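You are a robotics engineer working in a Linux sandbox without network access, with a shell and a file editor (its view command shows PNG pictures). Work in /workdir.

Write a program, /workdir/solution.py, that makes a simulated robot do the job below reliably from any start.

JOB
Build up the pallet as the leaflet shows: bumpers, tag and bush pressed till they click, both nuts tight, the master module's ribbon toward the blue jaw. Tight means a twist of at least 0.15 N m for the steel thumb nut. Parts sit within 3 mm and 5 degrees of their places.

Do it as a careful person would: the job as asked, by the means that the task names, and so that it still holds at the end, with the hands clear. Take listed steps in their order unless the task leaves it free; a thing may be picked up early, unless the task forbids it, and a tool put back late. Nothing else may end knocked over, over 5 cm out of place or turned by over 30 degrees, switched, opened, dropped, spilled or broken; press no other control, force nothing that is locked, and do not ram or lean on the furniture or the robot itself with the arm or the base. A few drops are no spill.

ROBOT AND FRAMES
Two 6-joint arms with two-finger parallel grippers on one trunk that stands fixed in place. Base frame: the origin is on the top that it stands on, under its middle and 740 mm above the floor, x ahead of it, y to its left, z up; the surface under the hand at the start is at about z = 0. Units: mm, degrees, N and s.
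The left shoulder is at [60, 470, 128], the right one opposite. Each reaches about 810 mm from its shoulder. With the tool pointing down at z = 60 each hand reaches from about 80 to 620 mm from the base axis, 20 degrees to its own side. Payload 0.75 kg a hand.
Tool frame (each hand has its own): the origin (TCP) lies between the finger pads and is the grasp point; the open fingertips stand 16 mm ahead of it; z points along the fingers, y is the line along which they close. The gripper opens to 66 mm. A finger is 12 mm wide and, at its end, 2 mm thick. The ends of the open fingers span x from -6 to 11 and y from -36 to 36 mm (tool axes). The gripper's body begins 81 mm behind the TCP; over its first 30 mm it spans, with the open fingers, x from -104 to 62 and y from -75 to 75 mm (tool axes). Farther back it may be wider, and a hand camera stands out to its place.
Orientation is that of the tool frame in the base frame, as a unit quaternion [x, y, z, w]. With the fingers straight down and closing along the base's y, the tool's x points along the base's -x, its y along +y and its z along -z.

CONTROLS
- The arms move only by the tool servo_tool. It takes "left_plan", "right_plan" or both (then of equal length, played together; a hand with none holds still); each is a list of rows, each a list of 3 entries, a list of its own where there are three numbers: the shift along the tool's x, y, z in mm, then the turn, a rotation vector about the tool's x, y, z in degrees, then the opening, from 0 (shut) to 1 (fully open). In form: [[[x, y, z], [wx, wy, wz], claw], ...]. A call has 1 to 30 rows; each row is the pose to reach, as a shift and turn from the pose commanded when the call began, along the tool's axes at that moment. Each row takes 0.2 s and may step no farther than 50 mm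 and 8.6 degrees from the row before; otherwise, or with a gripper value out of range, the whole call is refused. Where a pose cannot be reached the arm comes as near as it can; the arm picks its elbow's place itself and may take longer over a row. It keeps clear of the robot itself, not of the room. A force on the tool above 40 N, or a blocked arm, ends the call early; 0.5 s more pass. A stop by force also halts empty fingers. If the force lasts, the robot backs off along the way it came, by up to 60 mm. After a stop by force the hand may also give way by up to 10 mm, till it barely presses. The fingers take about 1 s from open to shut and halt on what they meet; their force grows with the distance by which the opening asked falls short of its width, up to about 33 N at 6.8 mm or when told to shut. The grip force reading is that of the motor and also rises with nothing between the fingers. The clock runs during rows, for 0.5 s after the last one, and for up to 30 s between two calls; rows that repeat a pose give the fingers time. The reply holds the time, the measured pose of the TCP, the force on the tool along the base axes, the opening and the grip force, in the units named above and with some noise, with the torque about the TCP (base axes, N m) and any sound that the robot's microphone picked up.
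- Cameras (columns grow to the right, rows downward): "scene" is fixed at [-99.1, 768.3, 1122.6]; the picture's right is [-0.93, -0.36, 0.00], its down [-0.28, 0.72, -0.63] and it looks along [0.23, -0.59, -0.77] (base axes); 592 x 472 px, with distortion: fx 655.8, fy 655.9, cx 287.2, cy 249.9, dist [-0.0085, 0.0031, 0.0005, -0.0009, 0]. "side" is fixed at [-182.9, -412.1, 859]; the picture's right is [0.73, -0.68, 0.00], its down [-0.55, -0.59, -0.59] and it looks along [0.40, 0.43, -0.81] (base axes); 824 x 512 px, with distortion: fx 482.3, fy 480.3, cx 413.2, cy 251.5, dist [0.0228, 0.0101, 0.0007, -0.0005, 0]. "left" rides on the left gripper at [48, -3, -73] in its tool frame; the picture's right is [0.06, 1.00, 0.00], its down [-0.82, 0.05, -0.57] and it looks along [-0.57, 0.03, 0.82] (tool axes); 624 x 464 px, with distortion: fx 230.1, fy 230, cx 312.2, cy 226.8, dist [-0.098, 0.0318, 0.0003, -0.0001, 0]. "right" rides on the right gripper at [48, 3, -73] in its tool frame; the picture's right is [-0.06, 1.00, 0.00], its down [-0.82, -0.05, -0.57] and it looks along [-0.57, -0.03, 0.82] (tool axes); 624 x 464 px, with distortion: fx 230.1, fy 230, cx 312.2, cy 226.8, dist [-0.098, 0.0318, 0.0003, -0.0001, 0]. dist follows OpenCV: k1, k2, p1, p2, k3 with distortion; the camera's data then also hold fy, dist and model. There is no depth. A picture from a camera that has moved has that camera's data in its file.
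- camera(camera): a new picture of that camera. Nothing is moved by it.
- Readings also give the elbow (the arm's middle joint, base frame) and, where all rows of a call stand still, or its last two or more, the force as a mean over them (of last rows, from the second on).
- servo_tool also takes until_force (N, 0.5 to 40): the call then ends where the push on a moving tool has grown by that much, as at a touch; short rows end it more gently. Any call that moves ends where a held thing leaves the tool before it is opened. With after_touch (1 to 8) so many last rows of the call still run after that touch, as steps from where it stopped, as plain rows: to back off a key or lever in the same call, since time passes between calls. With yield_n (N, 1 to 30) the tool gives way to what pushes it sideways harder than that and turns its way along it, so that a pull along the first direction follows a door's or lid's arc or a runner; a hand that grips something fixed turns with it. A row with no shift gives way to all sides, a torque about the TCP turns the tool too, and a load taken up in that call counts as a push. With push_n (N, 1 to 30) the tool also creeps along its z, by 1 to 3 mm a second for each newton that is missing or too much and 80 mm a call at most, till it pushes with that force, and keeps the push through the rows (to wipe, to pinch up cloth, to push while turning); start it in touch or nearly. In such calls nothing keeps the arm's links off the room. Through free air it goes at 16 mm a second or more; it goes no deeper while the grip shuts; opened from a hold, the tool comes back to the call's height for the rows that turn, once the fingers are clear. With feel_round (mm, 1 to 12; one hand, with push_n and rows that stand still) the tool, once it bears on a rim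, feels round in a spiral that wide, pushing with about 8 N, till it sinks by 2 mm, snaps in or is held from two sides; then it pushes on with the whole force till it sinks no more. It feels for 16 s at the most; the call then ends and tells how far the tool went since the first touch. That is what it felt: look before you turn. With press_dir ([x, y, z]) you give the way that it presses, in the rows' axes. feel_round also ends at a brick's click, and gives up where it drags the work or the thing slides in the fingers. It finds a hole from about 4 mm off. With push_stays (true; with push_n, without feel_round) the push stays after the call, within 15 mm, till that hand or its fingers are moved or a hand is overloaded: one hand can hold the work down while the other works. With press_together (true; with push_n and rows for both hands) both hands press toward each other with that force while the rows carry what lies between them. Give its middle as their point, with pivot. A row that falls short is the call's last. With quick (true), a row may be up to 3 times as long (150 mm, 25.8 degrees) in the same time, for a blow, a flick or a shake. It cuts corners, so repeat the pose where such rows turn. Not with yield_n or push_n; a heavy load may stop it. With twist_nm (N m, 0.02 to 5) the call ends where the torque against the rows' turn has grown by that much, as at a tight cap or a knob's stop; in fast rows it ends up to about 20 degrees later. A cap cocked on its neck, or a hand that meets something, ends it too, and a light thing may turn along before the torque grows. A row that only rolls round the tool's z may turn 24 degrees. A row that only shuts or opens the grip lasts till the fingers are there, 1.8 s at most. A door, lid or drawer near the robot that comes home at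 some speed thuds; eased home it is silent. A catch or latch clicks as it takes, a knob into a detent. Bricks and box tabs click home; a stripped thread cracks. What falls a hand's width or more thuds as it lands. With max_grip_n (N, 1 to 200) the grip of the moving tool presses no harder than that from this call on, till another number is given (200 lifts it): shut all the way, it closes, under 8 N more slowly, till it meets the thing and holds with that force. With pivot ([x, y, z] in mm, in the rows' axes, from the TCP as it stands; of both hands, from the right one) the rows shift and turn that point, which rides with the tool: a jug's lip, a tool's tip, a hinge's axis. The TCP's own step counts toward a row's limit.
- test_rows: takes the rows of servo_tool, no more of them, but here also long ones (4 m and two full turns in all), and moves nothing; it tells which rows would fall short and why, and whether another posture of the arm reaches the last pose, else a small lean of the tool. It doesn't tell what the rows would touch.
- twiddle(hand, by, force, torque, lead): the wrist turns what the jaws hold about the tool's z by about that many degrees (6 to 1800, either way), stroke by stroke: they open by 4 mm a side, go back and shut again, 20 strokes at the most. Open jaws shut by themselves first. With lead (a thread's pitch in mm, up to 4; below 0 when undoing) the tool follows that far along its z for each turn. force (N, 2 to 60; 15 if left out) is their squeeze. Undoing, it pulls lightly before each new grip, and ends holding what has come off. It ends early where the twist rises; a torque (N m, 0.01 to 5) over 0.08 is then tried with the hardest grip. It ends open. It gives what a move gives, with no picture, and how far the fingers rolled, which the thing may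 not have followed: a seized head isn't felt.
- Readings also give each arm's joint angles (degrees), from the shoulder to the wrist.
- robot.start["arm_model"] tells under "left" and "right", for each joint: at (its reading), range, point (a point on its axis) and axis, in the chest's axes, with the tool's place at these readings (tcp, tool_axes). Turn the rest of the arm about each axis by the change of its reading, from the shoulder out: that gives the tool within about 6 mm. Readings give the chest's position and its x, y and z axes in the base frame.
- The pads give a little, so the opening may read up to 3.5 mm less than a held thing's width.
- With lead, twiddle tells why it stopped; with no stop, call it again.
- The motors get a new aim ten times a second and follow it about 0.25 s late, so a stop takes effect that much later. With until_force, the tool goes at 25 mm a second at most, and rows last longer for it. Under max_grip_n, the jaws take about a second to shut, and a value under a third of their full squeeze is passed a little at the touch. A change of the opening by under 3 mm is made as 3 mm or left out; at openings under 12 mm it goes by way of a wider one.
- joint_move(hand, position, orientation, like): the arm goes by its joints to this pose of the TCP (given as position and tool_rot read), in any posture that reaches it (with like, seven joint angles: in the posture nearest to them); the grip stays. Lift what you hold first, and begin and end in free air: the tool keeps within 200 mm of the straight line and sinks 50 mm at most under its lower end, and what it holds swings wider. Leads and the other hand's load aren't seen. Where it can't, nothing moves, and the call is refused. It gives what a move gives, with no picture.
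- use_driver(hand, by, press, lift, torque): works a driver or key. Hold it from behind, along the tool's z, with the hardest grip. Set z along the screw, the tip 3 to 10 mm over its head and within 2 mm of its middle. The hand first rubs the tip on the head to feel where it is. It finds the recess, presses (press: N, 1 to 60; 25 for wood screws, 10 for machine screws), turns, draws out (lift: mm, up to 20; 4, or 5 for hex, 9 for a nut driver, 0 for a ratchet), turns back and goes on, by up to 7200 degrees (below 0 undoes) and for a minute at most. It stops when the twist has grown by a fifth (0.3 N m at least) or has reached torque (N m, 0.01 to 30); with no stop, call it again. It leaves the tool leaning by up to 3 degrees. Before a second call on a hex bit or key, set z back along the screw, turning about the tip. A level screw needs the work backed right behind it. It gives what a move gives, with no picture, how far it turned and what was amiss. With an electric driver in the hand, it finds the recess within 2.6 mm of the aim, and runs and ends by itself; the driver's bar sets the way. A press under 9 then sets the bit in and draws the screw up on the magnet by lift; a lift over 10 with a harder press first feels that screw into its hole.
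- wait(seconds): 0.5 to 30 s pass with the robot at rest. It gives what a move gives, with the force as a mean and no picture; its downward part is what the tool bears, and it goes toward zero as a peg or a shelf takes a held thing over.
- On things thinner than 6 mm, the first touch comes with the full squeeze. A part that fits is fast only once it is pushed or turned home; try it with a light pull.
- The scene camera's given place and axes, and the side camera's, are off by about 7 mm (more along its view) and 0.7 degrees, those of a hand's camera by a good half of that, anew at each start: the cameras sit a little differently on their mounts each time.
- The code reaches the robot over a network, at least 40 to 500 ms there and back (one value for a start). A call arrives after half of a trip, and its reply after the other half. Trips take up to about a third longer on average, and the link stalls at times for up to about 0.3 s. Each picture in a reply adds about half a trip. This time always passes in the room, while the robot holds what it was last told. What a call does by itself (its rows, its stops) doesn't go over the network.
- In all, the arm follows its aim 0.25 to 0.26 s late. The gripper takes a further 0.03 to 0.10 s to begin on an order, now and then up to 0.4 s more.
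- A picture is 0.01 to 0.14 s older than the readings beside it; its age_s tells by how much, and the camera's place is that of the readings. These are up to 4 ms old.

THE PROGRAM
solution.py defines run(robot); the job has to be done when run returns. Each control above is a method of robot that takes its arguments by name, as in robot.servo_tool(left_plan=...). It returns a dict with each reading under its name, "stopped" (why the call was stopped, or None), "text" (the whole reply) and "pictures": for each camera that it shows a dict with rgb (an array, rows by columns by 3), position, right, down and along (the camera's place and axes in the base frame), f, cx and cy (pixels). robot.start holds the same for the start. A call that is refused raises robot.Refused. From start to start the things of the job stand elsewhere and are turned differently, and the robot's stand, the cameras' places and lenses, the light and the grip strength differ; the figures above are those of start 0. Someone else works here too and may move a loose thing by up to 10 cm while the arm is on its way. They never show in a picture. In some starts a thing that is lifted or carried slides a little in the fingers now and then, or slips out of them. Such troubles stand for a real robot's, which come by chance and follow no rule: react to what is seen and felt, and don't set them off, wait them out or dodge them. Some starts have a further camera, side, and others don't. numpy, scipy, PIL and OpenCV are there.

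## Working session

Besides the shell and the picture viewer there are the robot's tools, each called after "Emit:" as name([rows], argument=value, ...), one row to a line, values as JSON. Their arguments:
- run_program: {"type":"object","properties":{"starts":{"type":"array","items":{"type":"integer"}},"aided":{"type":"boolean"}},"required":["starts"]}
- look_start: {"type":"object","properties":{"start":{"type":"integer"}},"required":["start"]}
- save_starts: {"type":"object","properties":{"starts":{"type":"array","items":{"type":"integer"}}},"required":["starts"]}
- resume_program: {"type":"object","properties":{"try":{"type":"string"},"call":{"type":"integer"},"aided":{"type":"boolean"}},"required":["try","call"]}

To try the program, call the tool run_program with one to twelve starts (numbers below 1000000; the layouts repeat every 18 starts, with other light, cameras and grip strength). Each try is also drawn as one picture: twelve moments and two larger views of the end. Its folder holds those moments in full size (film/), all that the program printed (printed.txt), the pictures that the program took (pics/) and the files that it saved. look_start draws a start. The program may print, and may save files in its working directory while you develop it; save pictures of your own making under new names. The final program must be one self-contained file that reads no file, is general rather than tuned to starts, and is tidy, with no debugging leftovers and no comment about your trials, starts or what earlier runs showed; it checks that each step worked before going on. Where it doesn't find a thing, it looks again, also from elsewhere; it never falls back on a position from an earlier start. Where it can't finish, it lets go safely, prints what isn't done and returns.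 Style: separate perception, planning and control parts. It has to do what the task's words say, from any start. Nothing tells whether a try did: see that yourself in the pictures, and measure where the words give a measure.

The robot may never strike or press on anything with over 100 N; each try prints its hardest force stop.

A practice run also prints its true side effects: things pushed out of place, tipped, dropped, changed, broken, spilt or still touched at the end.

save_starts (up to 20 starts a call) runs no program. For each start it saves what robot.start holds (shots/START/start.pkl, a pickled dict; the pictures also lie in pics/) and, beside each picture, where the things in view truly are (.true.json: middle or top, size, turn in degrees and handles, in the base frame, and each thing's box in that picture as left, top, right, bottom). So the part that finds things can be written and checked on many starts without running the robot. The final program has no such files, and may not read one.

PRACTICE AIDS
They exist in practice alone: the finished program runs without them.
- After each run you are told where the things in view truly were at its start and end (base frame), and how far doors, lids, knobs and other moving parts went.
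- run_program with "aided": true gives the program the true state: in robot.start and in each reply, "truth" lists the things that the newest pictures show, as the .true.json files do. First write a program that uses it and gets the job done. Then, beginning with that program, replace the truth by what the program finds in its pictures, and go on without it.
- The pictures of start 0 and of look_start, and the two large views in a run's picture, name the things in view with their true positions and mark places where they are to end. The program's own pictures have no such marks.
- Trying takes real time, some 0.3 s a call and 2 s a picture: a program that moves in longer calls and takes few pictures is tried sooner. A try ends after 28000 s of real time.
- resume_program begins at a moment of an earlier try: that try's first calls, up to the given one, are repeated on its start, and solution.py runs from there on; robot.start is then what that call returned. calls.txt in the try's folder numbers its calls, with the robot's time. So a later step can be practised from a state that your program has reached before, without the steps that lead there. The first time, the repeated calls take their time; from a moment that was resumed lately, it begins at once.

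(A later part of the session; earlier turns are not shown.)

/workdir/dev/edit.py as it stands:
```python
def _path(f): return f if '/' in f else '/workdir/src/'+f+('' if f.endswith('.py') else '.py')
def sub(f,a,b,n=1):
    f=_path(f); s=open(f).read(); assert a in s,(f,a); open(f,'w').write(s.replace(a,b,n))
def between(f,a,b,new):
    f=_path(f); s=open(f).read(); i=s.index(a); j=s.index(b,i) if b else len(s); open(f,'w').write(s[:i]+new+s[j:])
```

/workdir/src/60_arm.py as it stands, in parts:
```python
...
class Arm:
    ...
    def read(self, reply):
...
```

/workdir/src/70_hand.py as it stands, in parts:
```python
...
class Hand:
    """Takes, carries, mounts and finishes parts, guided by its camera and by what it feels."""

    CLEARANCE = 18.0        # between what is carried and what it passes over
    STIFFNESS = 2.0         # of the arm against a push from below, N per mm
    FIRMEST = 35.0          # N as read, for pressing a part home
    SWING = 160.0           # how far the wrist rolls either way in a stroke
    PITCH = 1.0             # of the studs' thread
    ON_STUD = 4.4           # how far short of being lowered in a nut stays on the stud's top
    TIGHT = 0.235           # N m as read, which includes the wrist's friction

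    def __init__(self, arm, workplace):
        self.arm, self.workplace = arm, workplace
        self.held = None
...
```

```bash
cd /workdir; awk '/=====.*sleeve bush/{p=1} /=====.*pillar/{p=0} p' runs/045_start126/trace.txt | cut -c1-200 | head -90; grep -n "def push" -A14 dev/src_045/60_arm.py;  grep -n "def press" -A32 dev/src_045/70_hand.py
```

```text
232 ===== right sleeve bush at (0, 58) [147.8 -248.8 2.0] 11.08
237 again sleeve bush 0.65 95 [-0.4 -1.2 0.2 -0.8 1.1 -0.0]
239 again sleeve bush 0.61 135 [-0.0 0.3 0.9 -0.7 -0.4 -0.0]
240   low [-0.3 -1.3 3.1 0.1] 0.00 4.60 
241   low [-0.4 -0.9 -0.5 0.2] 0.01 3.55 
242 closed 20.40 [1.1 -1.0 1.1 0.2 0.0 -0.1]
244 REPLY servo_tool {'stopped': 'stopped in row 8 (right hand): the held thing left the tool; the commanded pose is now the measured one'}
244 PRINT Trying again: the sleeve bush slipped out of the fingers
244 STATE
246 found 
248 found 
251 found 
253 found 
255 found 
257 found 
259 found 
261 found 
263 found 
265 found 
267 found 
269 found 
271 found 
273 found 
276 found 
278 found ((e bush 0.50))
278 STATE
278 ===== right sleeve bush at (0, 58) [243.4 -96.6 1.0] 16.20
281 again sleeve bush 0.45 90 [1.0 1.9 -4.9 -0.8 0.7 -0.0]
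283 again sleeve bush 0.41 135 [-0.3 -0.4 1.4 0.2 1.8 0.0]
284   low [0.4 -0.4 1.9 0.1] 0.00 -4.37 
285   low [-0.3 -0.1 0.2 0.1] 1.12 -3.59 
286 closed 20.60 [0.4 0.4 0.2 0.1 0.2 -0.1]
290 held (0.48 0.50) 127 [-0.3 0.0 2.3 -0.0 0.1 -0.0]
293 still 0.49 0.48
293   low [0.6 -0.4 7.8 -0.0] -0.00 -7.33 
294   low [-0.8 -0.4 3.9 0.2] -1.12 -8.70 
295   low [-0.3 0.5 2.5 0.2] -1.28 -7.62 
296   low [-0.5 0.2 1.5 0.2] 5.62 -6.10 
297   low [-0.0 0.9 1.5 0.2] 5.67 -5.46 
298   low [-0.0 0.8 1.4 -0.0] 5.60 -4.80 
298   low [-0.0 0.8 7.3 -0.0] 5.60 -4.80 
299   low [0.0 0.8 7.4 0.0] 10.54 -0.75 
300   low [-0.0 0.9 7.4 -0.0] 13.28 2.97 
301   low [0.1 0.9 7.4 -0.0] 14.02 5.36 
302   low [0.0 0.9 7.5 -0.0] 17.04 7.41 
303   low [0.0 0.9 7.5 -0.0] 17.45 7.89 
303 seated e bush [0.0 0.9 1.5]
309 at seat ((0.42 88 [0.3 0.6 -0.7 -2.0 -2.4 0.0]) (0.50 110 [-0.4 -3.4 12.0 13.6 1.8 0.0]))
309 TRUTH [0.5 2.1] (13.00 32.00) 172 6.00
309 STATE
309 ===== right finish sleeve bush at (0, 58)
312   low [-0.2 0.4 11.6 0.5] 0.00 -6.91 
313   low [-0.0 -0.2 8.7 0.3] 1.05 -7.28 
314   low [-0.0 -0.2 8.6 -0.0] 10.22 -4.98 
315   press [-0.0 -0.2 0.4] 12.14 None
316   press [-0.0 -0.2 0.4] 15.18 None
317   press [-0.0 -0.2 0.4] 15.70 None
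318   press [-0.0 -0.1 0.4] 19.82 None
319   press [0.0 0.2 0.4] 20.09 None
320   press [0.3 0.6 0.6] 24.90 None
321   press [0.3 0.7 0.6] 25.81 None
322   press [0.4 0.9 0.6] 29.38 None
323 pushed [0.5 1.0 0.5] 34.62 None
324 PRINT Trying again: the sleeve bush at (0, 58) doesn't click
324 STATE
324 ===== right finish sleeve bush at (0, 58)
328   low [-0.7 -1.2 8.8 0.2] 0.00 -40.84 
329   low [-0.7 -1.1 8.8 0.2] 2.10 -38.43 
330   low [-0.6 -1.0 8.8 0.2] 6.09 -36.57 
331   press [-0.5 -0.9 0.7] 8.10 None
332   press [-0.7 -0.9 0.7] 14.91 None
333   press [-0.7 -0.9 0.6] 17.98 None
334   press [-0.6 -0.9 0.5] 20.55 None
335   press [-0.6 -0.9 0.4] 23.83 None
336   press [-0.6 -0.8 0.4] 26.39 None
337   press [-0.5 -0.7 0.4] 28.68 None
338 pushed [-0.4 -0.6 0.4] 34.49 None
339 REPLY servo_tool {'stopped': 'stopped in row 2 (right hand): the force on the tool passed its limit at 40 N (the readings are from after the stop); the commanded pose is now the measured one'}
339 PRINT Trying again: the arm was stopped by a force
339 STATE
339 ===== right finish sleeve bush at (0, 58)
343   low [0.1 0.7 16.3 0.2] 0.00 8.65 
344   low [0.1 0.7 16.2 0.0] 0.56 11.00 
345   low [0.1 0.9 16.1 0.0] 1.10 13.45 
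346   low [0.0 0.8 16.1 0.0] 1.24 15.81 
347   low [0.1 1.0 16.0 0.1] 3.71 18.06 
348   low [0.2 0.8 15.9 0.1] 2.38 19.13 
349   low [0.5 -0.2 15.8 -0.1] 3.77 20.81 
350   low [0.7 -0.7 15.8 -0.1] 5.43 21.89 
351   press [0.7 -0.1 7.7] 6.65 None
179:    def push(self, newtons):
180-        """Pushes along the tool's z."""
181-        self.servo(np.zeros((6, 6)), self.aim, push_n=newtons)
182-        self.resync()
183-
184-    def set_opening(self, opening):
185-        self.opening = opening
186-        return self.send([self.aim])
187-
188-    def bearing(self):
189-        """The upward force on the tool, as the shoulder's torque tells it."""
190-        wrist = carry(self.tool, self.chain.wrist) - self.chain.shoulder
191-        outward = wrist[:2] / norm(wrist[:2])
192-        return self.force[2] - self.force[:2] @ outward * wrist[2] / norm(wrist[:2])
241:    def press(self, step, turn_by):
242-        """Presses on the top of a part with both fingertips."""
243-        def top(height):
244-            seat = self.workplace.seat(step) @ flat_pose(0, 0, 0, turn_by)
245-            return seat @ pose((TIP_X, 0, step.kind.height + TIP_Z + height)) @ DOWN
246-
247-        self.travel(top(22), step.kind.width - 5)
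248-        self.look_at(step)
249-        self.go(top(6), speed=5)
250-        sounds = len(self.arm.sounds)
251-        self.lower(top(-8), 6, patience=0, gate=9)
252-        for _ in range(20):
253-            if self.load() > 27 or self.clicked(sounds) or self.miss(top(-4))[0][2] < 0:
254-                break
255-            self.checked(self.arm.nudge((0, 0, -min(3, (30 - self.load()) / self.STIFFNESS))))
256-            trace("  press", self.miss(top(0))[0], self.load(), self.arm.reply.get("heard"))  #dev
257-        if not self.clicked(sounds):
258-            self.arm.push(30)
259-        trace("pushed", self.miss(top(0))[0], self.arm.bearing(), self.arm.reply.get("heard"))  #dev
260-        self.go(raised(self.arm.tool, 28), speed=12, opening=step.kind.width + RELEASE_GAP)
261-
262-    def screw(self, step):
263-        """Turns a nut down stroke by stroke till it stops, then slowly with a fresh grip;
264-        tells whether it took the twist that makes it tight."""
265-        arm, kind = self.arm, step.kind
266-        height, twist, stopped = step.entry - step.seat[2, 3] - 1.5, 0.0, False
267-
268-        def grip(above=0.0):
269-            middle = self.workplace.seat(step)[:3, 3]
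270-            middle[2] += max(height, 0) + kind.hold + 0.5 + TIP_Z + above
271-            return hand_pose(middle, arm.chain.heading(middle) + self.SWING)
272-
273-        self.travel(grip(25), kind.width + RELEASE_GAP)
```

```bash
cd /workdir; cat dev/calls.py; python3 dev/calls.py 049_start146 285 312
```

```text
exec(open('/workdir/dev/load.py').read())
R=Run(sys.argv[1]); lo,hi=int(sys.argv[2]),int(sys.argv[3]); b=R.builder(lo); z0=None
cams=[k for k in R.cam if k<=lo]; b.calibration.values=R.cam[max(cams)][0]['cal'].copy()
for e in R.log:
    if lo<=e['n']<=hi and e['call']=='servo_tool':
        side='left' if 'left_plan' in e['args'] else 'right'; arm=b.hands[side].arm; arm.read(e['reply']); rows=e['args'][side+'_plan']
        if z0 is None: z0=arm.tool[:3,3].copy()
        print(e['n'],len(rows),fmt(np.array(rows[-1][0])),'%.2f'%rows[-1][2],{k:v for k,v in e['args'].items() if 'plan' not in k} or '','at',fmt(arm.tool[:3,3]-z0),'bear %.0f'%arm.bearing(),'F',fmt(arm.force),'w',arm.width,e['reply'].get('heard') or '',(e['reply']['stopped'] or '')[:30])
285 3 [-3.4 -0.2 24.2] 0.26  at [0.0 0.0 0.0] bear 3 F [0.1 -0.6 2.5] w 16.6  
287 6 [3.3 -5.9 20.9] 0.26  at [-2.7 -5.8 -19.3] bear 2 F [0.1 1.0 2.3] w 16.6  
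288 1 [-1.1 3.1 0.4] 0.26  at [-3.2 -5.0 -21.8] bear 3 F [-4.9 -7.3 1.2] w 16.6  
289 1 [-1.7 2.3 -0.1] 0.26  at [-2.5 -3.7 -21.5] bear 5 F [-5.0 -10.6 1.7] w 16.6  
290 1 [-0.9 1.1 1.7] 0.26  at [-1.8 -3.1 -21.8] bear 8 F [-5.7 -12.4 5.1] w 16.9  
291 1 [-0.0 0.1 3.0] 0.26  at [-1.6 -3.1 -22.3] bear 12 F [-5.1 -9.5 9.2] w 17.1  
292 1 [-0.0 0.1 3.0] 0.26  at [-1.8 -2.6 -22.5] bear 17 F [-4.7 -8.0 14.7] w 17.1  
293 1 [-0.0 0.1 3.0] 0.26  at [-1.7 -2.3 -22.5] bear 22 F [-6.3 -10.6 18.8] w 17.3  
294 1 [-0.0 0.0 3.0] 0.26  at [-1.5 -2.1 -22.5] bear 27 F [-5.5 -8.5 24.4] w 17.3  
295 1 [-0.0 0.0 3.0] 0.26  at [-1.4 -1.8 -22.6] bear 32 F [-6.0 -10.7 28.7] w 17.5  
296 1 [0.0 0.0 1.9] 0.26  at [-1.3 -1.6 -22.6] bear 33 F [-6.0 -13.0 30.0] w 17.5  
297 5 [0.6 -1.5 -69.1] 0.26  at [-1.4 -1.8 8.6] bear -4 F [-0.4 0.0 -3.8] w 16.6  
298 3 [1.6 -4.7 28.2] 0.50  at [-0.9 -2.8 3.1] bear 2 F [0.4 -0.3 2.2] w 32.6  
300 3 [1.8 3.0 -16.6] 0.26  at [-2.0 -1.2 0.4] bear -3 F [4.6 8.6 -0.5] w 16.6  
302 6 [-1.8 -5.2 38.1] 0.26  at [-1.8 -3.7 -19.0] bear 2 F [1.3 1.0 2.6] w 16.6  
303 1 [-0.5 1.4 2.5] 0.26  at [-1.7 -4.2 -21.5] bear 4 F [-3.4 -6.0 2.6] w 16.6  
304 1 [1.7 3.1 -0.1] 0.26  at [-1.4 -2.9 -21.7] bear 7 F [-4.9 -9.4 4.1] w 16.6  
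305 1 [-0.1 0.6 0.8] 0.26  at [-1.3 -2.3 -21.6] bear 9 F [-4.3 -10.4 6.1] w 16.7  
306 1 [-0.0 0.1 3.0] 0.26  at [-1.3 -2.1 -21.6] bear 10 F [-4.2 -8.0 8.0] w 16.7  
307 1 [-0.0 0.1 3.0] 0.26  at [-1.2 -1.8 -21.7] bear 16 F [-4.1 -7.5 13.9] w 17.3  
308 1 [-0.0 0.0 3.0] 0.26  at [-1.3 -1.0 -21.7] bear 22 F [-3.5 -8.7 19.6] w 17.6  
309 1 [-0.0 0.0 3.0] 0.26  at [-1.2 -1.0 -21.7] bear 26 F [-4.9 -8.2 23.9] w 17.6  
310 1 [0.0 -0.0 3.0] 0.26  at [-1.2 -1.1 -21.8] bear 32 F [-4.0 -10.8 29.6] w 17.6  
311 1 [0.0 -0.0 1.6] 0.26  at [-1.0 -0.7 -22.7] bear 30 F [-4.4 -7.6 28.3] w 18.5 snap 
312 5 [-1.0 1.5 -69.8] 0.26  at [-1.5 0.5 7.3] bear -4 F [1.0 -0.2 -4.2] w 16.6  
```

```bash
cd /workdir; cat > /tmp/e1.py <<'EOF'
exec(open('/workdir/dev/edit.py').read())
sub('70_hand.py','FIRMEST = 35.0          # N as read, for pressing a part home','FIRMEST = 38.5          # N as read, for pressing a part home; the robot stops at 40')
EOF
python3 /tmp/e1.py; dev/build.sh dev/harness.py; awk '/=====.*lens sleeve/{p=1} p' runs/049_start146/trace.txt | cut -c1-160 | head -90
```

```text
766 ===== left lens sleeve at (0, 58) [216.8 178.2 0.4] 20.26
769 again lens sleeve 0.74 65 [1.0 -1.1 -0.4 0.4 0.8 0.0]
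771 again lens sleeve 0.84 91 [-0.1 -0.5 0.9 0.0 0.2 -0.0]
772   low [-0.4 -0.5 2.5 -0.1] 0.00 7.13 
773   low [-0.6 -0.3 -0.8 -0.1] -0.81 6.37 
774 closed 13.70 [0.6 0.3 1.0 -0.1 0.3 0.0]
778 held (0.64 0.36) 84 [0.5 0.2 0.9 -0.1 1.6 0.0]
778 host 0.58 76 [0.0 -0.8 -0.1 -0.0 0.0 -0.0]
781 still 0.59 0.64
781 host 0.62 50 [0.2 -0.7 -0.0 0.0 -0.0 0.0]
781   low [-1.4 2.6 5.0 0.1] 0.00 8.24 
782   low [-1.2 2.3 2.6 0.1] 2.55 5.88 
783   low [0.4 0.2 1.5 -0.3] 3.57 7.07 
784   low [0.6 0.0 1.4 -0.0] 5.46 8.67 
785   low [0.6 0.1 1.3 0.1] 7.60 9.34 
786   low [0.6 -0.0 1.3 0.0] 7.00 9.06 
787   low [0.7 -0.0 1.3 0.0] 6.69 9.06 
787   low [0.7 -0.0 14.3 0.0] 6.69 9.06 
788   low [0.7 -0.1 14.4 0.1] 7.98 8.72 
788   low [0.7 -0.1 14.4 0.1] 7.98 8.72 
789   low [0.7 -0.0 14.4 0.2] 8.31 10.24 
790   low [0.8 -0.2 14.3 0.1] 14.17 11.48 
791   low [0.9 -0.2 14.3 -0.1] 13.19 10.50 
792   low [1.0 -0.2 14.2 -0.1] 12.49 9.40 
793   low [1.0 -0.2 14.2 -0.0] 11.74 8.67 
794   low [1.0 -0.2 14.1 -0.1] 10.22 8.21 
794 seated sleeve [1.0 -0.2 8.1]
799 still 0.55 0.64
799 host 0.63 51 [0.0 -0.6 -0.0 -0.0 0.0 0.0]
799   low [-0.6 -0.1 5.0 -0.4] 0.00 -5.89 
800   low [-0.8 0.2 3.0 -0.4] -0.51 -5.47 
801   low [1.4 0.8 4.8 0.3] 0.96 -1.16 
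802   low [1.1 0.4 4.9 0.3] 1.20 -1.05 
803   low [0.5 -2.2 4.9 0.1] 1.59 1.44 
804   low [0.3 -1.2 2.3 0.0] 4.71 -1.13 
805   low [0.3 -1.1 2.3 -0.0] 3.74 0.05 
806   low [0.3 -0.9 2.3 -0.1] 3.32 1.70 
807   low [0.5 -0.5 1.8 -0.0] 4.03 3.06 
808   low [0.6 -0.3 1.6 -0.0] 5.70 4.36 
809   low [0.9 -0.2 1.5 -0.1] 6.56 4.94 
810   low [0.8 -0.1 1.4 0.1] 6.10 5.04 
810   low [0.8 -0.1 14.4 0.1] 6.10 5.04 
811   low [0.7 0.2 14.4 0.1] 5.51 5.01 
811   low [0.7 0.2 14.4 0.1] 5.51 5.01 
812   low [0.7 0.2 14.5 0.2] 3.19 7.07 
813   low [0.6 0.2 14.5 0.3] 8.55 9.06 
814   low [0.7 0.3 14.5 0.1] 6.52 10.29 
815   low [0.7 0.2 14.5 0.1] 8.95 12.29 
816   low [0.9 0.1 13.3 -0.0] 4.85 12.15 
817   low [1.0 0.2 11.8 -0.1] 4.53 12.65 
818   low [0.9 0.1 10.9 -0.1] 4.42 13.75 
819   low [1.1 0.1 7.7 -0.1] 3.83 12.56 
820   low [1.1 0.0 6.4 -0.2] 4.68 13.27 
821   low [1.1 0.0 5.7 -0.2] 7.07 14.58 
822   low [1.1 0.0 5.7 0.1] 11.77 16.50 
823   low [1.1 0.0 5.7 0.1] 13.51 16.12 
824   low [1.1 0.0 5.7 0.1] 10.21 15.12 
825   low [1.1 0.0 5.7 0.1] 10.56 15.51 
826   low [1.1 0.0 5.8 0.1] 10.24 15.83 
826 seated sleeve [1.1 0.0 -0.2]
831 host 0.68 58 [-0.0 -0.6 -0.0 -0.0 -0.0 0.0]
831 at seat ((0.65 66 [0.1 -0.0 0.6 -0.5 0.3 0.0]) (0.65 66 [0.1 -0.6 1.3 -1.0 0.1 0.0]))
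831 TRUTH [-3.0 -3.5] (17.00 40.00) 0 -73.00
833 PRINT The pallet is built up.
```

Emit:
run_program(starts=[148,149,150,151,152,153,154,155,156,157,158,159], aided=true)

```text
start 148: the program ran to its end; ended at 1397 s after 761 calls; force stops 0; side effects: none; picture: runs/050_start148/film.png
truly, at the start (base frame, mm): switch target middle [256.0, -320.0, 10.0], turned 8.0 degrees; spacer pillar middle [211.0, 241.0, 14.0], turned -102.0 degrees; spacer pillar middle [280.0, -483.0, 14.0], turned -82.0 degrees; nest plate middle [258.0, 159.0, 13.0], turned -102.0 degrees; nest insert middle [324.0, -325.0, 11.0], turned -82.0 degrees; jaw block middle [334.0, -394.0, 15.0], turned -82.0 degrees; master module middle [344.0, -460.0, 18.0], turned 98.0 degrees; lens sleeve middle [184.0, 114.0, 16.0], turned -102.0 degrees; corner bumper middle [148.0, 255.0, 11.0], turned -102.0 degrees; corner bumper middle [215.0, -492.0, 11.0], turned -82.0 degrees; corner bumper middle [135.0, 198.0, 11.0], turned -102.0 degrees; corner bumper middle [207.0, -435.0, 11.0], turned -82.0 degrees; steel thumb nut middle [198.0, 183.0, 12.0], turned -102.0 degrees; steel thumb nut middle [271.0, -424.0, 12.0], turned -82.0 degrees; data tag middle [122.0, 138.0, 11.0], turned -102.0 degrees; sleeve bush middle [198.0, -374.0, 11.0], turned -82.0 degrees
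truly, at the end (base frame, mm): switch target middle [214.0, -130.0, 20.0], turned -89.0 degrees; spacer pillar middle [271.0, -46.0, 24.0], turned -101.0 degrees; spacer pillar middle [272.0, -161.0, 24.0], turned -79.0 degrees; nest plate middle [272.0, -104.0, 42.0], turned -90.0 degrees; nest insert middle [272.0, -91.0, 49.0], turned -90.0 degrees; jaw block middle [272.0, -122.0, 52.0], turned -90.0 degrees; master module middle [272.0, -91.0, 66.0], turned -90.0 degrees; lens sleeve middle [329.0, -104.0, 29.0], turned -116.0 degrees; corner bumper middle [205.0, -38.0, 21.0], turned -118.0 degrees; corner bumper middle [337.0, -170.0, 21.0], turned -126.0 degrees; corner bumper middle [205.0, -170.0, 21.0], turned -176.0 degrees; corner bumper middle [337.0, -38.0, 21.0], turned -64.0 degrees; steel thumb nut middle [271.0, -46.0, 49.0], turned -124.0 degrees; steel thumb nut middle [271.0, -162.0, 49.0], turned -103.0 degrees; data tag middle [213.0, -78.0, 21.0], turned -102.0 degrees; sleeve bush middle [329.0, -104.0, 21.0], turned -98.0 degrees
Trying again: the corner bumper isn't where it was seen
The pallet is built up.

start 149: the program ran to its end; ended at 1034 s after 669 calls; force stops 0; side effects: none; picture: runs/050_start149/film.png
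truly, at the start (base frame, mm): switch target middle [260.0, -208.0, 10.0], turned 23.0 degrees; spacer pillar middle [267.0, 385.0, 14.0], turned -92.0 degrees; spacer pillar middle [324.0, -360.0, 14.0], turned -67.0 degrees; nest plate middle [327.0, 312.0, 13.0], turned -92.0 degrees; nest insert middle [328.0, -196.0, 11.0], turned -67.0 degrees; jaw block middle [355.0, -261.0, 15.0], turned -67.0 degrees; master module middle [381.0, -322.0, 18.0], turned 113.0 degrees; lens sleeve middle [262.0, 255.0, 16.0], turned -92.0 degrees; corner bumper middle [202.0, 387.0, 11.0], turned -92.0 degrees; corner bumper middle [264.0, -386.0, 11.0], turned -67.0 degrees; corner bumper middle [200.0, 329.0, 11.0], turned -92.0 degrees; corner bumper middle [242.0, -332.0, 11.0], turned -67.0 degrees; steel thumb nut middle [265.0, 325.0, 12.0], turned -92.0 degrees; steel thumb nut middle [301.0, -305.0, 12.0], turned -67.0 degrees; data tag middle [197.0, 267.0, 11.0], turned -92.0 degrees; sleeve bush middle [218.0, -275.0, 11.0], turned -67.0 degrees
truly, at the end (base frame, mm): switch target middle [213.0, -25.0, 20.0], turned 90.0 degrees; spacer pillar middle [272.0, 58.0, 24.0], turned -93.0 degrees; spacer pillar middle [270.0, -57.0, 24.0], turned -69.0 degrees; nest plate middle [271.0, 0.0, 42.0], turned -91.0 degrees; nest insert middle [271.0, 12.0, 49.0], turned -91.0 degrees; jaw block middle [272.0, -19.0, 52.0], turned -91.0 degrees; master module middle [271.0, 12.0, 66.0], turned -90.0 degrees; lens sleeve middle [329.0, 0.0, 29.0], turned -93.0 degrees; corner bumper middle [337.0, 66.0, 21.0], turned -33.0 degrees; corner bumper middle [204.0, -65.0, 21.0], turned -98.0 degrees; corner bumper middle [206.0, 67.0, 21.0], turned 178.0 degrees;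 corner bumper middle [336.0, -66.0, 21.0], turned -68.0 degrees; steel thumb nut middle [271.0, 58.0, 49.0], turned -114.0 degrees; steel thumb nut middle [270.0, -58.0, 49.0], turned -100.0 degrees; data tag middle [213.0, 27.0, 21.0], turned -108.0 degrees; sleeve bush middle [329.0, 0.0, 21.0], turned -72.0 degrees
The pallet is built up.

start 150: the program ran to its end; ended at 1388 s after 848 calls; force stops 0; side effects: none; picture: runs/050_start150/film.png
truly, at the start (base frame, mm): switch target middle [244.0, -126.0, 10.0], turned 25.0 degrees; spacer pillar middle [267.0, 459.0, 14.0], turned -90.0 degrees; spacer pillar middle [313.0, -276.0, 14.0], turned -65.0 degrees; nest plate middle [331.0, 390.0, 13.0], turned -90.0 degrees; nest insert middle [311.0, -112.0, 11.0], turned -65.0 degrees; jaw block middle [340.0, -176.0, 15.0], turned -65.0 degrees; master module middle [368.0, -237.0, 18.0], turned 115.0 degrees; lens sleeve middle [268.0, 330.0, 16.0], turned -90.0 degrees; corner bumper middle [202.0, 459.0, 11.0], turned -90.0 degrees; corner bumper middle [254.0, -303.0, 11.0], turned -65.0 degrees; corner bumper middle [203.0, 401.0, 11.0], turned -90.0 degrees; corner bumper middle [230.0, -251.0, 11.0], turned -65.0 degrees; steel thumb nut middle [268.0, 400.0, 12.0], turned -90.0 degrees; steel thumb nut middle [288.0, -222.0, 12.0], turned -65.0 degrees; data tag middle [203.0, 339.0, 11.0], turned -90.0 degrees; sleeve bush middle [204.0, -194.0, 11.0], turned -65.0 degrees
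truly, at the end (base frame, mm): switch target middle [217.0, 76.0, 20.0], turned 90.0 degrees; spacer pillar middle [275.0, 159.0, 24.0], turned -90.0 degrees; spacer pillar middle [274.0, 43.0, 24.0], turned -63.0 degrees; nest plate middle [274.0, 101.0, 42.0], turned -90.0 degrees; nest insert middle [274.0, 112.0, 49.0], turned -90.0 degrees; jaw block middle [274.0, 81.0, 52.0], turned 90.0 degrees; master module middle [275.0, 112.0, 66.0], turned -90.0 degrees; lens sleeve middle [333.0, 100.0, 29.0], turned -91.0 degrees; corner bumper middle [341.0, 167.0, 21.0], turned -30.0 degrees; corner bumper middle [208.0, 35.0, 21.0], turned -96.0 degrees; corner bumper middle [340.0, 35.0, 21.0], turned -91.0 degrees; corner bumper middle [209.0, 167.0, 21.0], turned -35.0 degrees; steel thumb nut middle [275.0, 159.0, 49.0], turned -111.0 degrees; steel thumb nut middle [274.0, 43.0, 49.0], turned -88.0 degrees; data tag middle [216.0, 127.0, 21.0], turned -120.0 degrees; sleeve bush middle [332.0, 101.0, 21.0], turned 23.0 degrees
Trying again: the jaw block isn't where it was seen
The pallet is built up.

start 151: the program ran to its end; ended at 1023 s after 715 calls; force stops 0; side effects: none; picture: runs/050_start151/film.png
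truly, at the start (base frame, mm): switch target middle [243.0, -143.0, 10.0], turned -3.0 degrees; spacer pillar middle [311.0, 384.0, 14.0], turned -90.0 degrees; spacer pillar middle [235.0, -308.0, 14.0], turned -93.0 degrees; nest plate middle [374.0, 314.0, 13.0], turned -90.0 degrees; nest insert middle [309.0, -161.0, 11.0], turned -93.0 degrees; jaw block middle [306.0, -231.0, 15.0], turned -93.0 degrees; master module middle [303.0, -298.0, 18.0], turned 87.0 degrees; lens sleeve middle [311.0, 254.0, 16.0], turned -90.0 degrees; corner bumper middle [246.0, 384.0, 11.0], turned -90.0 degrees; corner bumper middle [170.0, -304.0, 11.0], turned -93.0 degrees; corner bumper middle [246.0, 326.0, 11.0], turned -90.0 degrees; corner bumper middle [173.0, -246.0, 11.0], turned -93.0 degrees; steel thumb nut middle [311.0, 324.0, 12.0], turned -90.0 degrees; steel thumb nut middle [238.0, -248.0, 12.0], turned -93.0 degrees; data tag middle [246.0, 264.0, 11.0], turned -90.0 degrees; sleeve bush middle [176.0, -184.0, 11.0], turned -93.0 degrees
truly, at the end (base frame, mm): switch target middle [215.0, 26.0, 20.0], turned -89.0 degrees; spacer pillar middle [271.0, 111.0, 24.0], turned -88.0 degrees; spacer pillar middle [274.0, -5.0, 24.0], turned -91.0 degrees; nest plate middle [273.0, 52.0, 42.0], turned -89.0 degrees; nest insert middle [273.0, 64.0, 49.0], turned -89.0 degrees; jaw block middle [274.0, 33.0, 52.0], turned -89.0 degrees; master module middle [273.0, 65.0, 66.0], turned -89.0 degrees; lens sleeve middle [331.0, 54.0, 29.0], turned -89.0 degrees; corner bumper middle [337.0, 120.0, 21.0], turned -89.0 degrees; corner bumper middle [340.0, -12.0, 21.0], turned -121.0 degrees; corner bumper middle [205.0, 117.0, 21.0], turned -118.0 degrees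; corner bumper middle [208.0, -15.0, 21.0], turned -76.0 degrees; steel thumb nut middle [271.0, 111.0, 49.0], turned -112.0 degrees; steel thumb nut middle [274.0, -5.0, 49.0], turned -115.0 degrees; data tag middle [214.0, 78.0, 21.0], turned -104.0 degrees; sleeve bush middle [331.0, 54.0, 21.0], turned -73.0 degrees
The pallet is built up.

start 152: the program ran to its end; ended at 1225 s after 866 calls; force stops 0; side effects: none; picture: runs/050_start152/film.png
truly, at the start (base frame, mm): switch target middle [195.0, -124.0, 10.0], turned 23.0 degrees; spacer pillar middle [268.0, 474.0, 14.0], turned -91.0 degrees; spacer pillar middle [260.0, -275.0, 14.0], turned -67.0 degrees; nest plate middle [330.0, 403.0, 13.0], turned -91.0 degrees; nest insert middle [262.0, -111.0, 11.0], turned -67.0 degrees; jaw block middle [290.0, -175.0, 15.0], turned -67.0 degrees; master module middle [316.0, -237.0, 18.0], turned 113.0 degrees; lens sleeve middle [266.0, 344.0, 16.0], turned -91.0 degrees; corner bumper middle [203.0, 475.0, 11.0], turned -91.0 degrees; corner bumper middle [200.0, -301.0, 11.0], turned -67.0 degrees; corner bumper middle [202.0, 417.0, 11.0], turned -91.0 degrees; corner bumper middle [177.0, -248.0, 11.0], turned -67.0 degrees; steel thumb nut middle [267.0, 414.0, 12.0], turned -91.0 degrees; steel thumb nut middle [236.0, -220.0, 12.0], turned -67.0 degrees; data tag middle [201.0, 355.0, 11.0], turned -91.0 degrees; sleeve bush middle [153.0, -191.0, 11.0], turned -67.0 degrees
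truly, at the end (base frame, mm): switch target middle [214.0, 73.0, 20.0], turned 91.0 degrees; spacer pillar middle [271.0, 157.0, 24.0], turned -91.0 degrees; spacer pillar middle [272.0, 41.0, 24.0], turned -66.0 degrees; nest plate middle [272.0, 98.0, 42.0], turned -90.0 degrees; nest insert middle [272.0, 110.0, 49.0], turned -90.0 degrees; jaw block middle [273.0, 79.0, 52.0], turned -90.0 degrees; master module middle [273.0, 110.0, 66.0], turned -90.0 degrees; lens sleeve middle [329.0, 99.0, 29.0], turned -91.0 degrees; corner bumper middle [337.0, 165.0, 21.0], turned -31.0 degrees; corner bumper middle [206.0, 33.0, 21.0], turned -36.0 degrees; corner bumper middle [338.0, 33.0, 21.0], turned -106.0 degrees; corner bumper middle [205.0, 165.0, 21.0], turned -67.0 degrees; steel thumb nut middle [271.0, 157.0, 49.0], turned -117.0 degrees; steel thumb nut middle [272.0, 41.0, 49.0], turned -87.0 degrees; data tag middle [213.0, 125.0, 21.0], turned 134.0 degrees; sleeve bush middle [330.0, 99.0, 21.0], turned -126.0 degrees
Trying again: the switch target isn't where it was seen
The pallet is built up.

start 153: the program ran to its end; ended at 1029 s after 686 calls; force stops 0; side effects: none; picture: runs/050_start153/film.png
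truly, at the start (base frame, mm): switch target middle [279.0, -217.0, 10.0], turned 2.0 degrees; spacer pillar middle [298.0, 333.0, 14.0], turned -110.0 degrees; spacer pillar middle [285.0, -382.0, 14.0], turned -88.0 degrees; nest plate middle [333.0, 246.0, 13.0], turned -110.0 degrees; nest insert middle [347.0, -229.0, 11.0], turned -88.0 degrees; jaw block middle [349.0, -299.0, 15.0], turned -88.0 degrees; master module middle [351.0, -366.0, 18.0], turned 92.0 degrees; lens sleeve middle [253.0, 211.0, 16.0], turned -110.0 degrees; corner bumper middle [236.0, 355.0, 11.0], turned -110.0 degrees; corner bumper middle [220.0, -384.0, 11.0], turned -88.0 degrees; corner bumper middle [217.0, 301.0, 11.0], turned -110.0 degrees; corner bumper middle [218.0, -326.0, 11.0], turned -88.0 degrees; steel thumb nut middle [277.0, 277.0, 12.0], turned -110.0 degrees; steel thumb nut middle [283.0, -322.0, 12.0], turned -88.0 degrees; data tag middle [195.0, 243.0, 11.0], turned -110.0 degrees; sleeve bush middle [216.0, -264.0, 11.0], turned -88.0 degrees
truly, at the end (base frame, mm): switch target middle [207.0, -29.0, 20.0], turned 86.0 degrees; spacer pillar middle [271.0, 51.0, 24.0], turned -111.0 degrees; spacer pillar middle [263.0, -65.0, 24.0], turned -91.0 degrees; nest plate middle [268.0, -8.0, 42.0], turned -94.0 degrees; nest insert middle [269.0, 5.0, 49.0], turned -94.0 degrees; jaw block middle [267.0, -27.0, 52.0], turned -94.0 degrees; master module middle [269.0, 5.0, 66.0], turned -94.0 degrees; lens sleeve middle [325.0, -11.0, 29.0], turned -113.0 degrees; corner bumper middle [337.0, 54.0, 21.0], turned -114.0 degrees; corner bumper middle [329.0, -77.0, 21.0], turned -137.0 degrees; corner bumper middle [206.0, 63.0, 21.0], turned -129.0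 degrees; corner bumper middle [197.0, -68.0, 21.0], turned -61.0 degrees; steel thumb nut middle [271.0, 51.0, 49.0], turned -134.0 degrees; steel thumb nut middle [263.0, -65.0, 49.0], turned -118.0 degrees; data tag middle [211.0, 23.0, 21.0], turned -114.0 degrees; sleeve bush middle [325.0, -11.0, 21.0], turned -90.0 degrees
The pallet is built up.

start 154: the program ran to its end; ended at 1248 s after 742 calls; force stops 0; side effects: none; picture: runs/050_start154/film.png
truly, at the start (base frame, mm): switch target middle [271.0, -140.0, 10.0], turned -11.0 degrees; spacer pillar middle [278.0, 423.0, 14.0], turned -97.0 degrees; spacer pillar middle [238.0, -302.0, 14.0], turned -101.0 degrees; nest plate middle [332.0, 346.0, 13.0], turned -97.0 degrees; nest insert middle [333.0, -168.0, 11.0], turned -101.0 degrees; jaw block middle [320.0, -237.0, 15.0], turned -101.0 degrees; master module middle [306.0, -302.0, 18.0], turned 79.0 degrees; lens sleeve middle [262.0, 294.0, 16.0], turned -97.0 degrees; corner bumper middle [214.0, 431.0, 11.0], turned -97.0 degrees; corner bumper middle [174.0, -289.0, 11.0], turned -101.0 degrees; corner bumper middle [207.0, 373.0, 11.0], turned -97.0 degrees; corner bumper middle [186.0, -232.0, 11.0], turned -101.0 degrees; steel thumb nut middle [271.0, 363.0, 12.0], turned -97.0 degrees; steel thumb nut middle [250.0, -243.0, 12.0], turned -101.0 degrees; data tag middle [199.0, 312.0, 11.0], turned -97.0 degrees; sleeve bush middle [198.0, -171.0, 11.0], turned -101.0 degrees
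truly, at the end (base frame, mm): switch target middle [163.0, 32.0, 20.0], turned -90.0 degrees; spacer pillar middle [221.0, 1.0, 24.0], turned -101.0 degrees; spacer pillar middle [220.0, 117.0, 24.0], turned -116.0 degrees; nest plate middle [220.0, 59.0, 42.0], turned -90.0 degrees; nest insert middle [221.0, 72.0, 49.0], turned -90.0 degrees; jaw block middle [221.0, 40.0, 52.0], turned 90.0 degrees; master module middle [221.0, 72.0, 66.0], turned -90.0 degrees; lens sleeve middle [278.0, 59.0, 29.0], turned -97.0 degrees; corner bumper middle [154.0, 124.0, 21.0], turned 35.0 degrees; corner bumper middle [287.0, -6.0, 21.0], turned -101.0 degrees; corner bumper middle [286.0, 126.0, 21.0], turned -52.0 degrees; corner bumper middle [155.0, -8.0, 21.0], turned -111.0 degrees; steel thumb nut middle [221.0, 1.0, 49.0], turned -128.0 degrees; steel thumb nut middle [220.0, 117.0, 49.0], turned -78.0 degrees; data tag middle [162.0, 84.0, 21.0], turned -111.0 degrees; sleeve bush middle [278.0, 60.0, 21.0], turned -102.0 degrees
Trying again: the corner bumper isn't where it was seen
The pallet is built up.

start 155: the program ran to its end; ended at 1409 s after 941 calls; force stops 0; side effects: none; picture: runs/050_start155/film.png
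truly, at the start (base frame, mm): switch target middle [259.0, -93.0, 10.0], turned 17.0 degrees; spacer pillar middle [328.0, 468.0, 14.0], turned -95.0 degrees; spacer pillar middle [307.0, -251.0, 14.0], turned -73.0 degrees; nest plate middle [385.0, 393.0, 13.0], turned -95.0 degrees; nest insert middle [328.0, -88.0, 11.0], turned -73.0 degrees; jaw block middle [348.0, -155.0, 15.0], turned -73.0 degrees; master module middle [368.0, -219.0, 18.0], turned 107.0 degrees; lens sleeve middle [317.0, 338.0, 16.0], turned -95.0 degrees; corner bumper middle [263.0, 473.0, 11.0], turned -95.0 degrees; corner bumper middle [245.0, -270.0, 11.0], turned -73.0 degrees; corner bumper middle [258.0, 415.0, 11.0], turned -95.0 degrees; corner bumper middle [228.0, -214.0, 11.0], turned -73.0 degrees; steel thumb nut middle [323.0, 408.0, 12.0], turned -95.0 degrees; steel thumb nut middle [290.0, -193.0, 12.0], turned -73.0 degrees; data tag middle [253.0, 354.0, 11.0], turned -95.0 degrees; sleeve bush middle [210.0, -155.0, 11.0], turned -73.0 degrees
truly, at the end (base frame, mm): switch target middle [213.0, 78.0, 20.0], turned 90.0 degrees; spacer pillar middle [273.0, 161.0, 24.0], turned -99.0 degrees; spacer pillar middle [270.0, 45.0, 24.0], turned -75.0 degrees; nest plate middle [272.0, 103.0, 42.0], turned -91.0 degrees; nest insert middle [272.0, 115.0, 49.0], turned 89.0 degrees; jaw block middle [272.0, 83.0, 52.0], turned -91.0 degrees; master module middle [272.0, 115.0, 66.0], turned -91.0 degrees; lens sleeve middle [329.0, 102.0, 29.0], turned -97.0 degrees; corner bumper middle [207.0, 170.0, 21.0], turned -99.0 degrees; corner bumper middle [337.0, 36.0, 21.0], turned -74.0 degrees; corner bumper middle [205.0, 38.0, 21.0], turned -96.0 degrees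; corner bumper middle [339.0, 168.0, 21.0], turned -44.0 degrees; steel thumb nut middle [273.0, 161.0, 49.0], turned -131.0 degrees; steel thumb nut middle [271.0, 45.0, 49.0], turned -100.0 degrees; data tag middle [214.0, 130.0, 21.0], turned -127.0 degrees; sleeve bush middle [330.0, 102.0, 21.0], turned 14.0 degrees
Trying again: the nest plate slipped out of the fingers
Trying again: the steel thumb nut slipped out of the fingers
The pallet is built up.

start 156: the program ran to its end; ended at 1203 s after 681 calls; force stops 0; side effects: none; picture: runs/050_start156/film.png
truly, at the start (base frame, mm): switch target middle [312.0, -215.0, 10.0], turned -28.0 degrees; spacer pillar middle [243.0, 369.0, 14.0], turned -85.0 degrees; spacer pillar middle [235.0, -361.0, 14.0], turned -118.0 degrees; nest plate middle [312.0, 305.0, 13.0], turned -85.0 degrees; nest insert middle [364.0, -259.0, 11.0], turned -118.0 degrees; jaw block middle [332.0, -321.0, 15.0], turned -118.0 degrees; master module middle [301.0, -381.0, 18.0], turned 62.0 degrees; lens sleeve middle [254.0, 240.0, 16.0], turned -85.0 degrees; corner bumper middle [179.0, 364.0, 11.0], turned -85.0 degrees; corner bumper middle [178.0, -331.0, 11.0], turned -118.0 degrees; corner bumper middle [183.0, 306.0, 11.0], turned -85.0 degrees; corner bumper middle [205.0, -280.0, 11.0], turned -118.0 degrees; steel thumb nut middle [248.0, 309.0, 12.0], turned -85.0 degrees; steel thumb nut middle [263.0, -308.0, 12.0], turned -118.0 degrees; data tag middle [189.0, 244.0, 11.0], turned -85.0 degrees; sleeve bush middle [233.0, -225.0, 11.0], turned -118.0 degrees
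truly, at the end (base frame, mm): switch target middle [215.0, -27.0, 20.0], turned -90.0 degrees; spacer pillar middle [272.0, 58.0, 24.0], turned -84.0 degrees; spacer pillar middle [273.0, -58.0, 24.0], turned -116.0 degrees; nest plate middle [273.0, 0.0, 42.0], turned -89.0 degrees; nest insert middle [273.0, 12.0, 49.0], turned -89.0 degrees; jaw block middle [274.0, -19.0, 52.0], turned -89.0 degrees; master module middle [273.0, 13.0, 66.0], turned -89.0 degrees; lens sleeve middle [331.0, 0.0, 29.0], turned -85.0 degrees; corner bumper middle [206.0, 66.0, 21.0], turned 111.0 degrees; corner bumper middle [339.0, -65.0, 21.0], turned 168.0 degrees; corner bumper middle [338.0, 67.0, 21.0], turned -85.0 degrees; corner bumper middle [207.0, -66.0, 21.0], turned -102.0 degrees; steel thumb nut middle [272.0, 58.0, 49.0], turned -106.0 degrees; steel thumb nut middle [273.0, -58.0, 49.0], turned -142.0 degrees; data tag middle [214.0, 26.0, 21.0], turned -85.0 degrees; sleeve bush middle [331.0, 1.0, 21.0], turned -116.0 degrees
The pallet is built up.

start 157: the program ran to its end; ended at 1061 s after 701 calls; force stops 0; side effects: none; picture: runs/050_start157/film.png
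truly, at the start (base frame, mm): switch target middle [154.0, -146.0, 10.0], turned 0.0 degrees; spacer pillar middle [240.0, 345.0, 14.0], turned -77.0 degrees; spacer pillar middle [154.0, -311.0, 14.0], turned -90.0 degrees; nest plate middle [317.0, 291.0, 13.0], turned -77.0 degrees; nest insert middle [221.0, -160.0, 11.0], turned -90.0 degrees; jaw block middle [221.0, -230.0, 15.0], turned -90.0 degrees; master module middle [221.0, -297.0, 18.0], turned 90.0 degrees; lens sleeve middle [269.0, 219.0, 16.0], turned -77.0 degrees; corner bumper middle [177.0, 331.0, 11.0], turned -77.0 degrees; corner bumper middle [89.0, -311.0, 11.0], turned -90.0 degrees; corner bumper middle [189.0, 275.0, 11.0], turned -77.0 degrees; corner bumper middle [89.0, -253.0, 11.0], turned -90.0 degrees; steel thumb nut middle [253.0, 287.0, 12.0], turned -77.0 degrees; steel thumb nut middle [154.0, -251.0, 12.0], turned -90.0 degrees; data tag middle [203.0, 214.0, 11.0], turned -77.0 degrees; sleeve bush middle [89.0, -191.0, 11.0], turned -90.0 degrees
truly, at the end (base frame, mm): switch target middle [163.0, -26.0, 20.0], turned -90.0 degrees; spacer pillar middle [222.0, 57.0, 24.0], turned -78.0 degrees; nest plate middle [222.0, -1.0, 42.0], turned -90.0 degrees; nest insert middle [222.0, 11.0, 49.0], turned -90.0 degrees; jaw block middle [222.0, -20.0, 52.0], turned -90.0 degrees; master module middle [223.0, 12.0, 66.0], turned -90.0 degrees; lens sleeve middle [279.0, -2.0, 29.0], turned -78.0 degrees; corner bumper middle [288.0, 65.0, 21.0], turned -3.0 degrees; corner bumper middle [156.0, 65.0, 21.0], turned -45.0 degrees; corner bumper middle [287.0, -67.0, 21.0], turned 148.0 degrees; corner bumper middle [155.0, -67.0, 21.0], turned -91.0 degrees; steel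 thumb nut middle [222.0, 57.0, 49.0], turned -104.0 degrees; steel thumb nut middle [221.0, -59.0, 49.0], turned -115.0 degrees; data tag middle [163.0, 25.0, 21.0], turned -93.0 degrees; sleeve bush middle [279.0, -1.0, 21.0], turned -92.0 degrees; white kit tray middle [263.0, 264.0, 4.0], turned -77.0 degrees
Trying again: the corner bumper isn't where it was seen
The pallet is built up.

start 158: the program ran to its end; ended at 1341 s after 824 calls; force stops 0; side effects: none; picture: runs/050_start158/film.png
truly, at the start (base frame, mm): switch target middle [255.0, -123.0, 10.0], turned -31.0 degrees; spacer pillar middle [277.0, 466.0, 14.0], turned -97.0 degrees; spacer pillar middle [171.0, -265.0, 14.0], turned -121.0 degrees; nest plate middle [330.0, 389.0, 13.0], turned -97.0 degrees; nest insert middle [305.0, -170.0, 11.0], turned -121.0 degrees; jaw block middle [269.0, -230.0, 15.0], turned -121.0 degrees; master module middle [235.0, -288.0, 18.0], turned 59.0 degrees; lens sleeve middle [260.0, 337.0, 16.0], turned -97.0 degrees; corner bumper middle [212.0, 474.0, 11.0], turned -97.0 degrees; corner bumper middle [115.0, -232.0, 11.0], turned -121.0 degrees; corner bumper middle [205.0, 417.0, 11.0], turned -97.0 degrees; corner bumper middle [145.0, -182.0, 11.0], turned -121.0 degrees; steel thumb nut middle [269.0, 406.0, 12.0], turned -97.0 degrees; steel thumb nut middle [202.0, -213.0, 12.0], turned -121.0 degrees; data tag middle [197.0, 355.0, 11.0], turned -97.0 degrees; sleeve bush middle [176.0, -129.0, 11.0], turned -121.0 degrees
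truly, at the end (base frame, mm): switch target middle [214.0, 79.0, 20.0], turned -91.0 degrees; spacer pillar middle [272.0, 162.0, 24.0], turned -98.0 degrees; spacer pillar middle [271.0, 46.0, 24.0], turned -120.0 degrees; nest plate middle [272.0, 104.0, 42.0], turned -91.0 degrees; nest insert middle [272.0, 116.0, 49.0], turned 89.0 degrees; jaw block middle [271.0, 86.0, 52.0], turned 89.0 degrees; master module middle [273.0, 116.0, 66.0], turned -91.0 degrees; lens sleeve middle [329.0, 104.0, 29.0], turned -98.0 degrees; corner bumper middle [338.0, 169.0, 21.0], turned -53.0 degrees; corner bumper middle [206.0, 171.0, 21.0], turned -31.0 degrees; corner bumper middle [337.0, 37.0, 21.0], turned -128.0 degrees; corner bumper middle [205.0, 39.0, 21.0], turned -105.0 degrees; steel thumb nut middle [272.0, 162.0, 49.0], turned -113.0 degrees; steel thumb nut middle [271.0, 46.0, 49.0], turned -161.0 degrees; data tag middle [214.0, 131.0, 21.0], turned 143.0 degrees; sleeve bush middle [330.0, 104.0, 21.0], turned -105.0 degrees
Trying again: the steel thumb nut isn't where it was seen
The pallet is built up.

start 159: the program ran to its end; ended at 1123 s after 774 calls; force stops 0; side effects: none; picture: runs/050_start159/film.png
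truly, at the start (base frame, mm): switch target middle [249.0, -308.0, 10.0], turned 19.0 degrees; spacer pillar middle [197.0, 246.0, 14.0], turned -69.0 degrees; spacer pillar middle [301.0, -465.0, 14.0], turned -71.0 degrees; nest plate middle [281.0, 203.0, 13.0], turned -69.0 degrees; nest insert middle [317.0, -301.0, 11.0], turned -71.0 degrees; jaw block middle [339.0, -368.0, 15.0], turned -71.0 degrees; master module middle [361.0, -431.0, 18.0], turned 109.0 degrees; lens sleeve middle [244.0, 125.0, 16.0], turned -69.0 degrees; corner bumper middle [136.0, 223.0, 11.0], turned -69.0 degrees; corner bumper middle [240.0, -485.0, 11.0], turned -71.0 degrees; corner bumper middle [157.0, 169.0, 11.0], turned -69.0 degrees; corner bumper middle [221.0, -430.0, 11.0], turned -71.0 degrees; steel thumb nut middle [219.0, 190.0, 12.0], turned -69.0 degrees; steel thumb nut middle [282.0, -408.0, 12.0], turned -71.0 degrees; data tag middle [179.0, 111.0, 11.0], turned -69.0 degrees; sleeve bush middle [201.0, -372.0, 11.0], turned -71.0 degrees
truly, at the end (base frame, mm): switch target middle [215.0, -126.0, 20.0], turned -92.0 degrees; spacer pillar middle [276.0, -43.0, 24.0], turned -70.0 degrees; spacer pillar middle [273.0, -159.0, 24.0], turned -74.0 degrees; nest plate middle [274.0, -101.0, 42.0], turned -91.0 degrees; nest insert middle [274.0, -89.0, 49.0], turned -91.0 degrees; jaw block middle [274.0, -120.0, 52.0], turned -91.0 degrees; master module middle [274.0, -88.0, 66.0], turned -91.0 degrees; lens sleeve middle [332.0, -102.0, 29.0], turned -163.0 degrees; corner bumper middle [206.0, -166.0, 21.0], turned -82.0 degrees; corner bumper middle [338.0, -169.0, 21.0], turned -88.0 degrees; corner bumper middle [342.0, -37.0, 21.0], turned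 -85.0 degrees; corner bumper middle [210.0, -34.0, 21.0], turned 31.0 degrees; steel thumb nut middle [275.0, -43.0, 49.0], turned -85.0 degrees; steel thumb nut middle [273.0, -159.0, 49.0], turned -97.0 degrees; data tag middle [217.0, -74.0, 21.0], turned -70.0 degrees; sleeve bush middle [332.0, -103.0, 21.0], turned -87.0 degrees
Trying again: the nest plate slipped out of the fingers
The pallet is built up.
```

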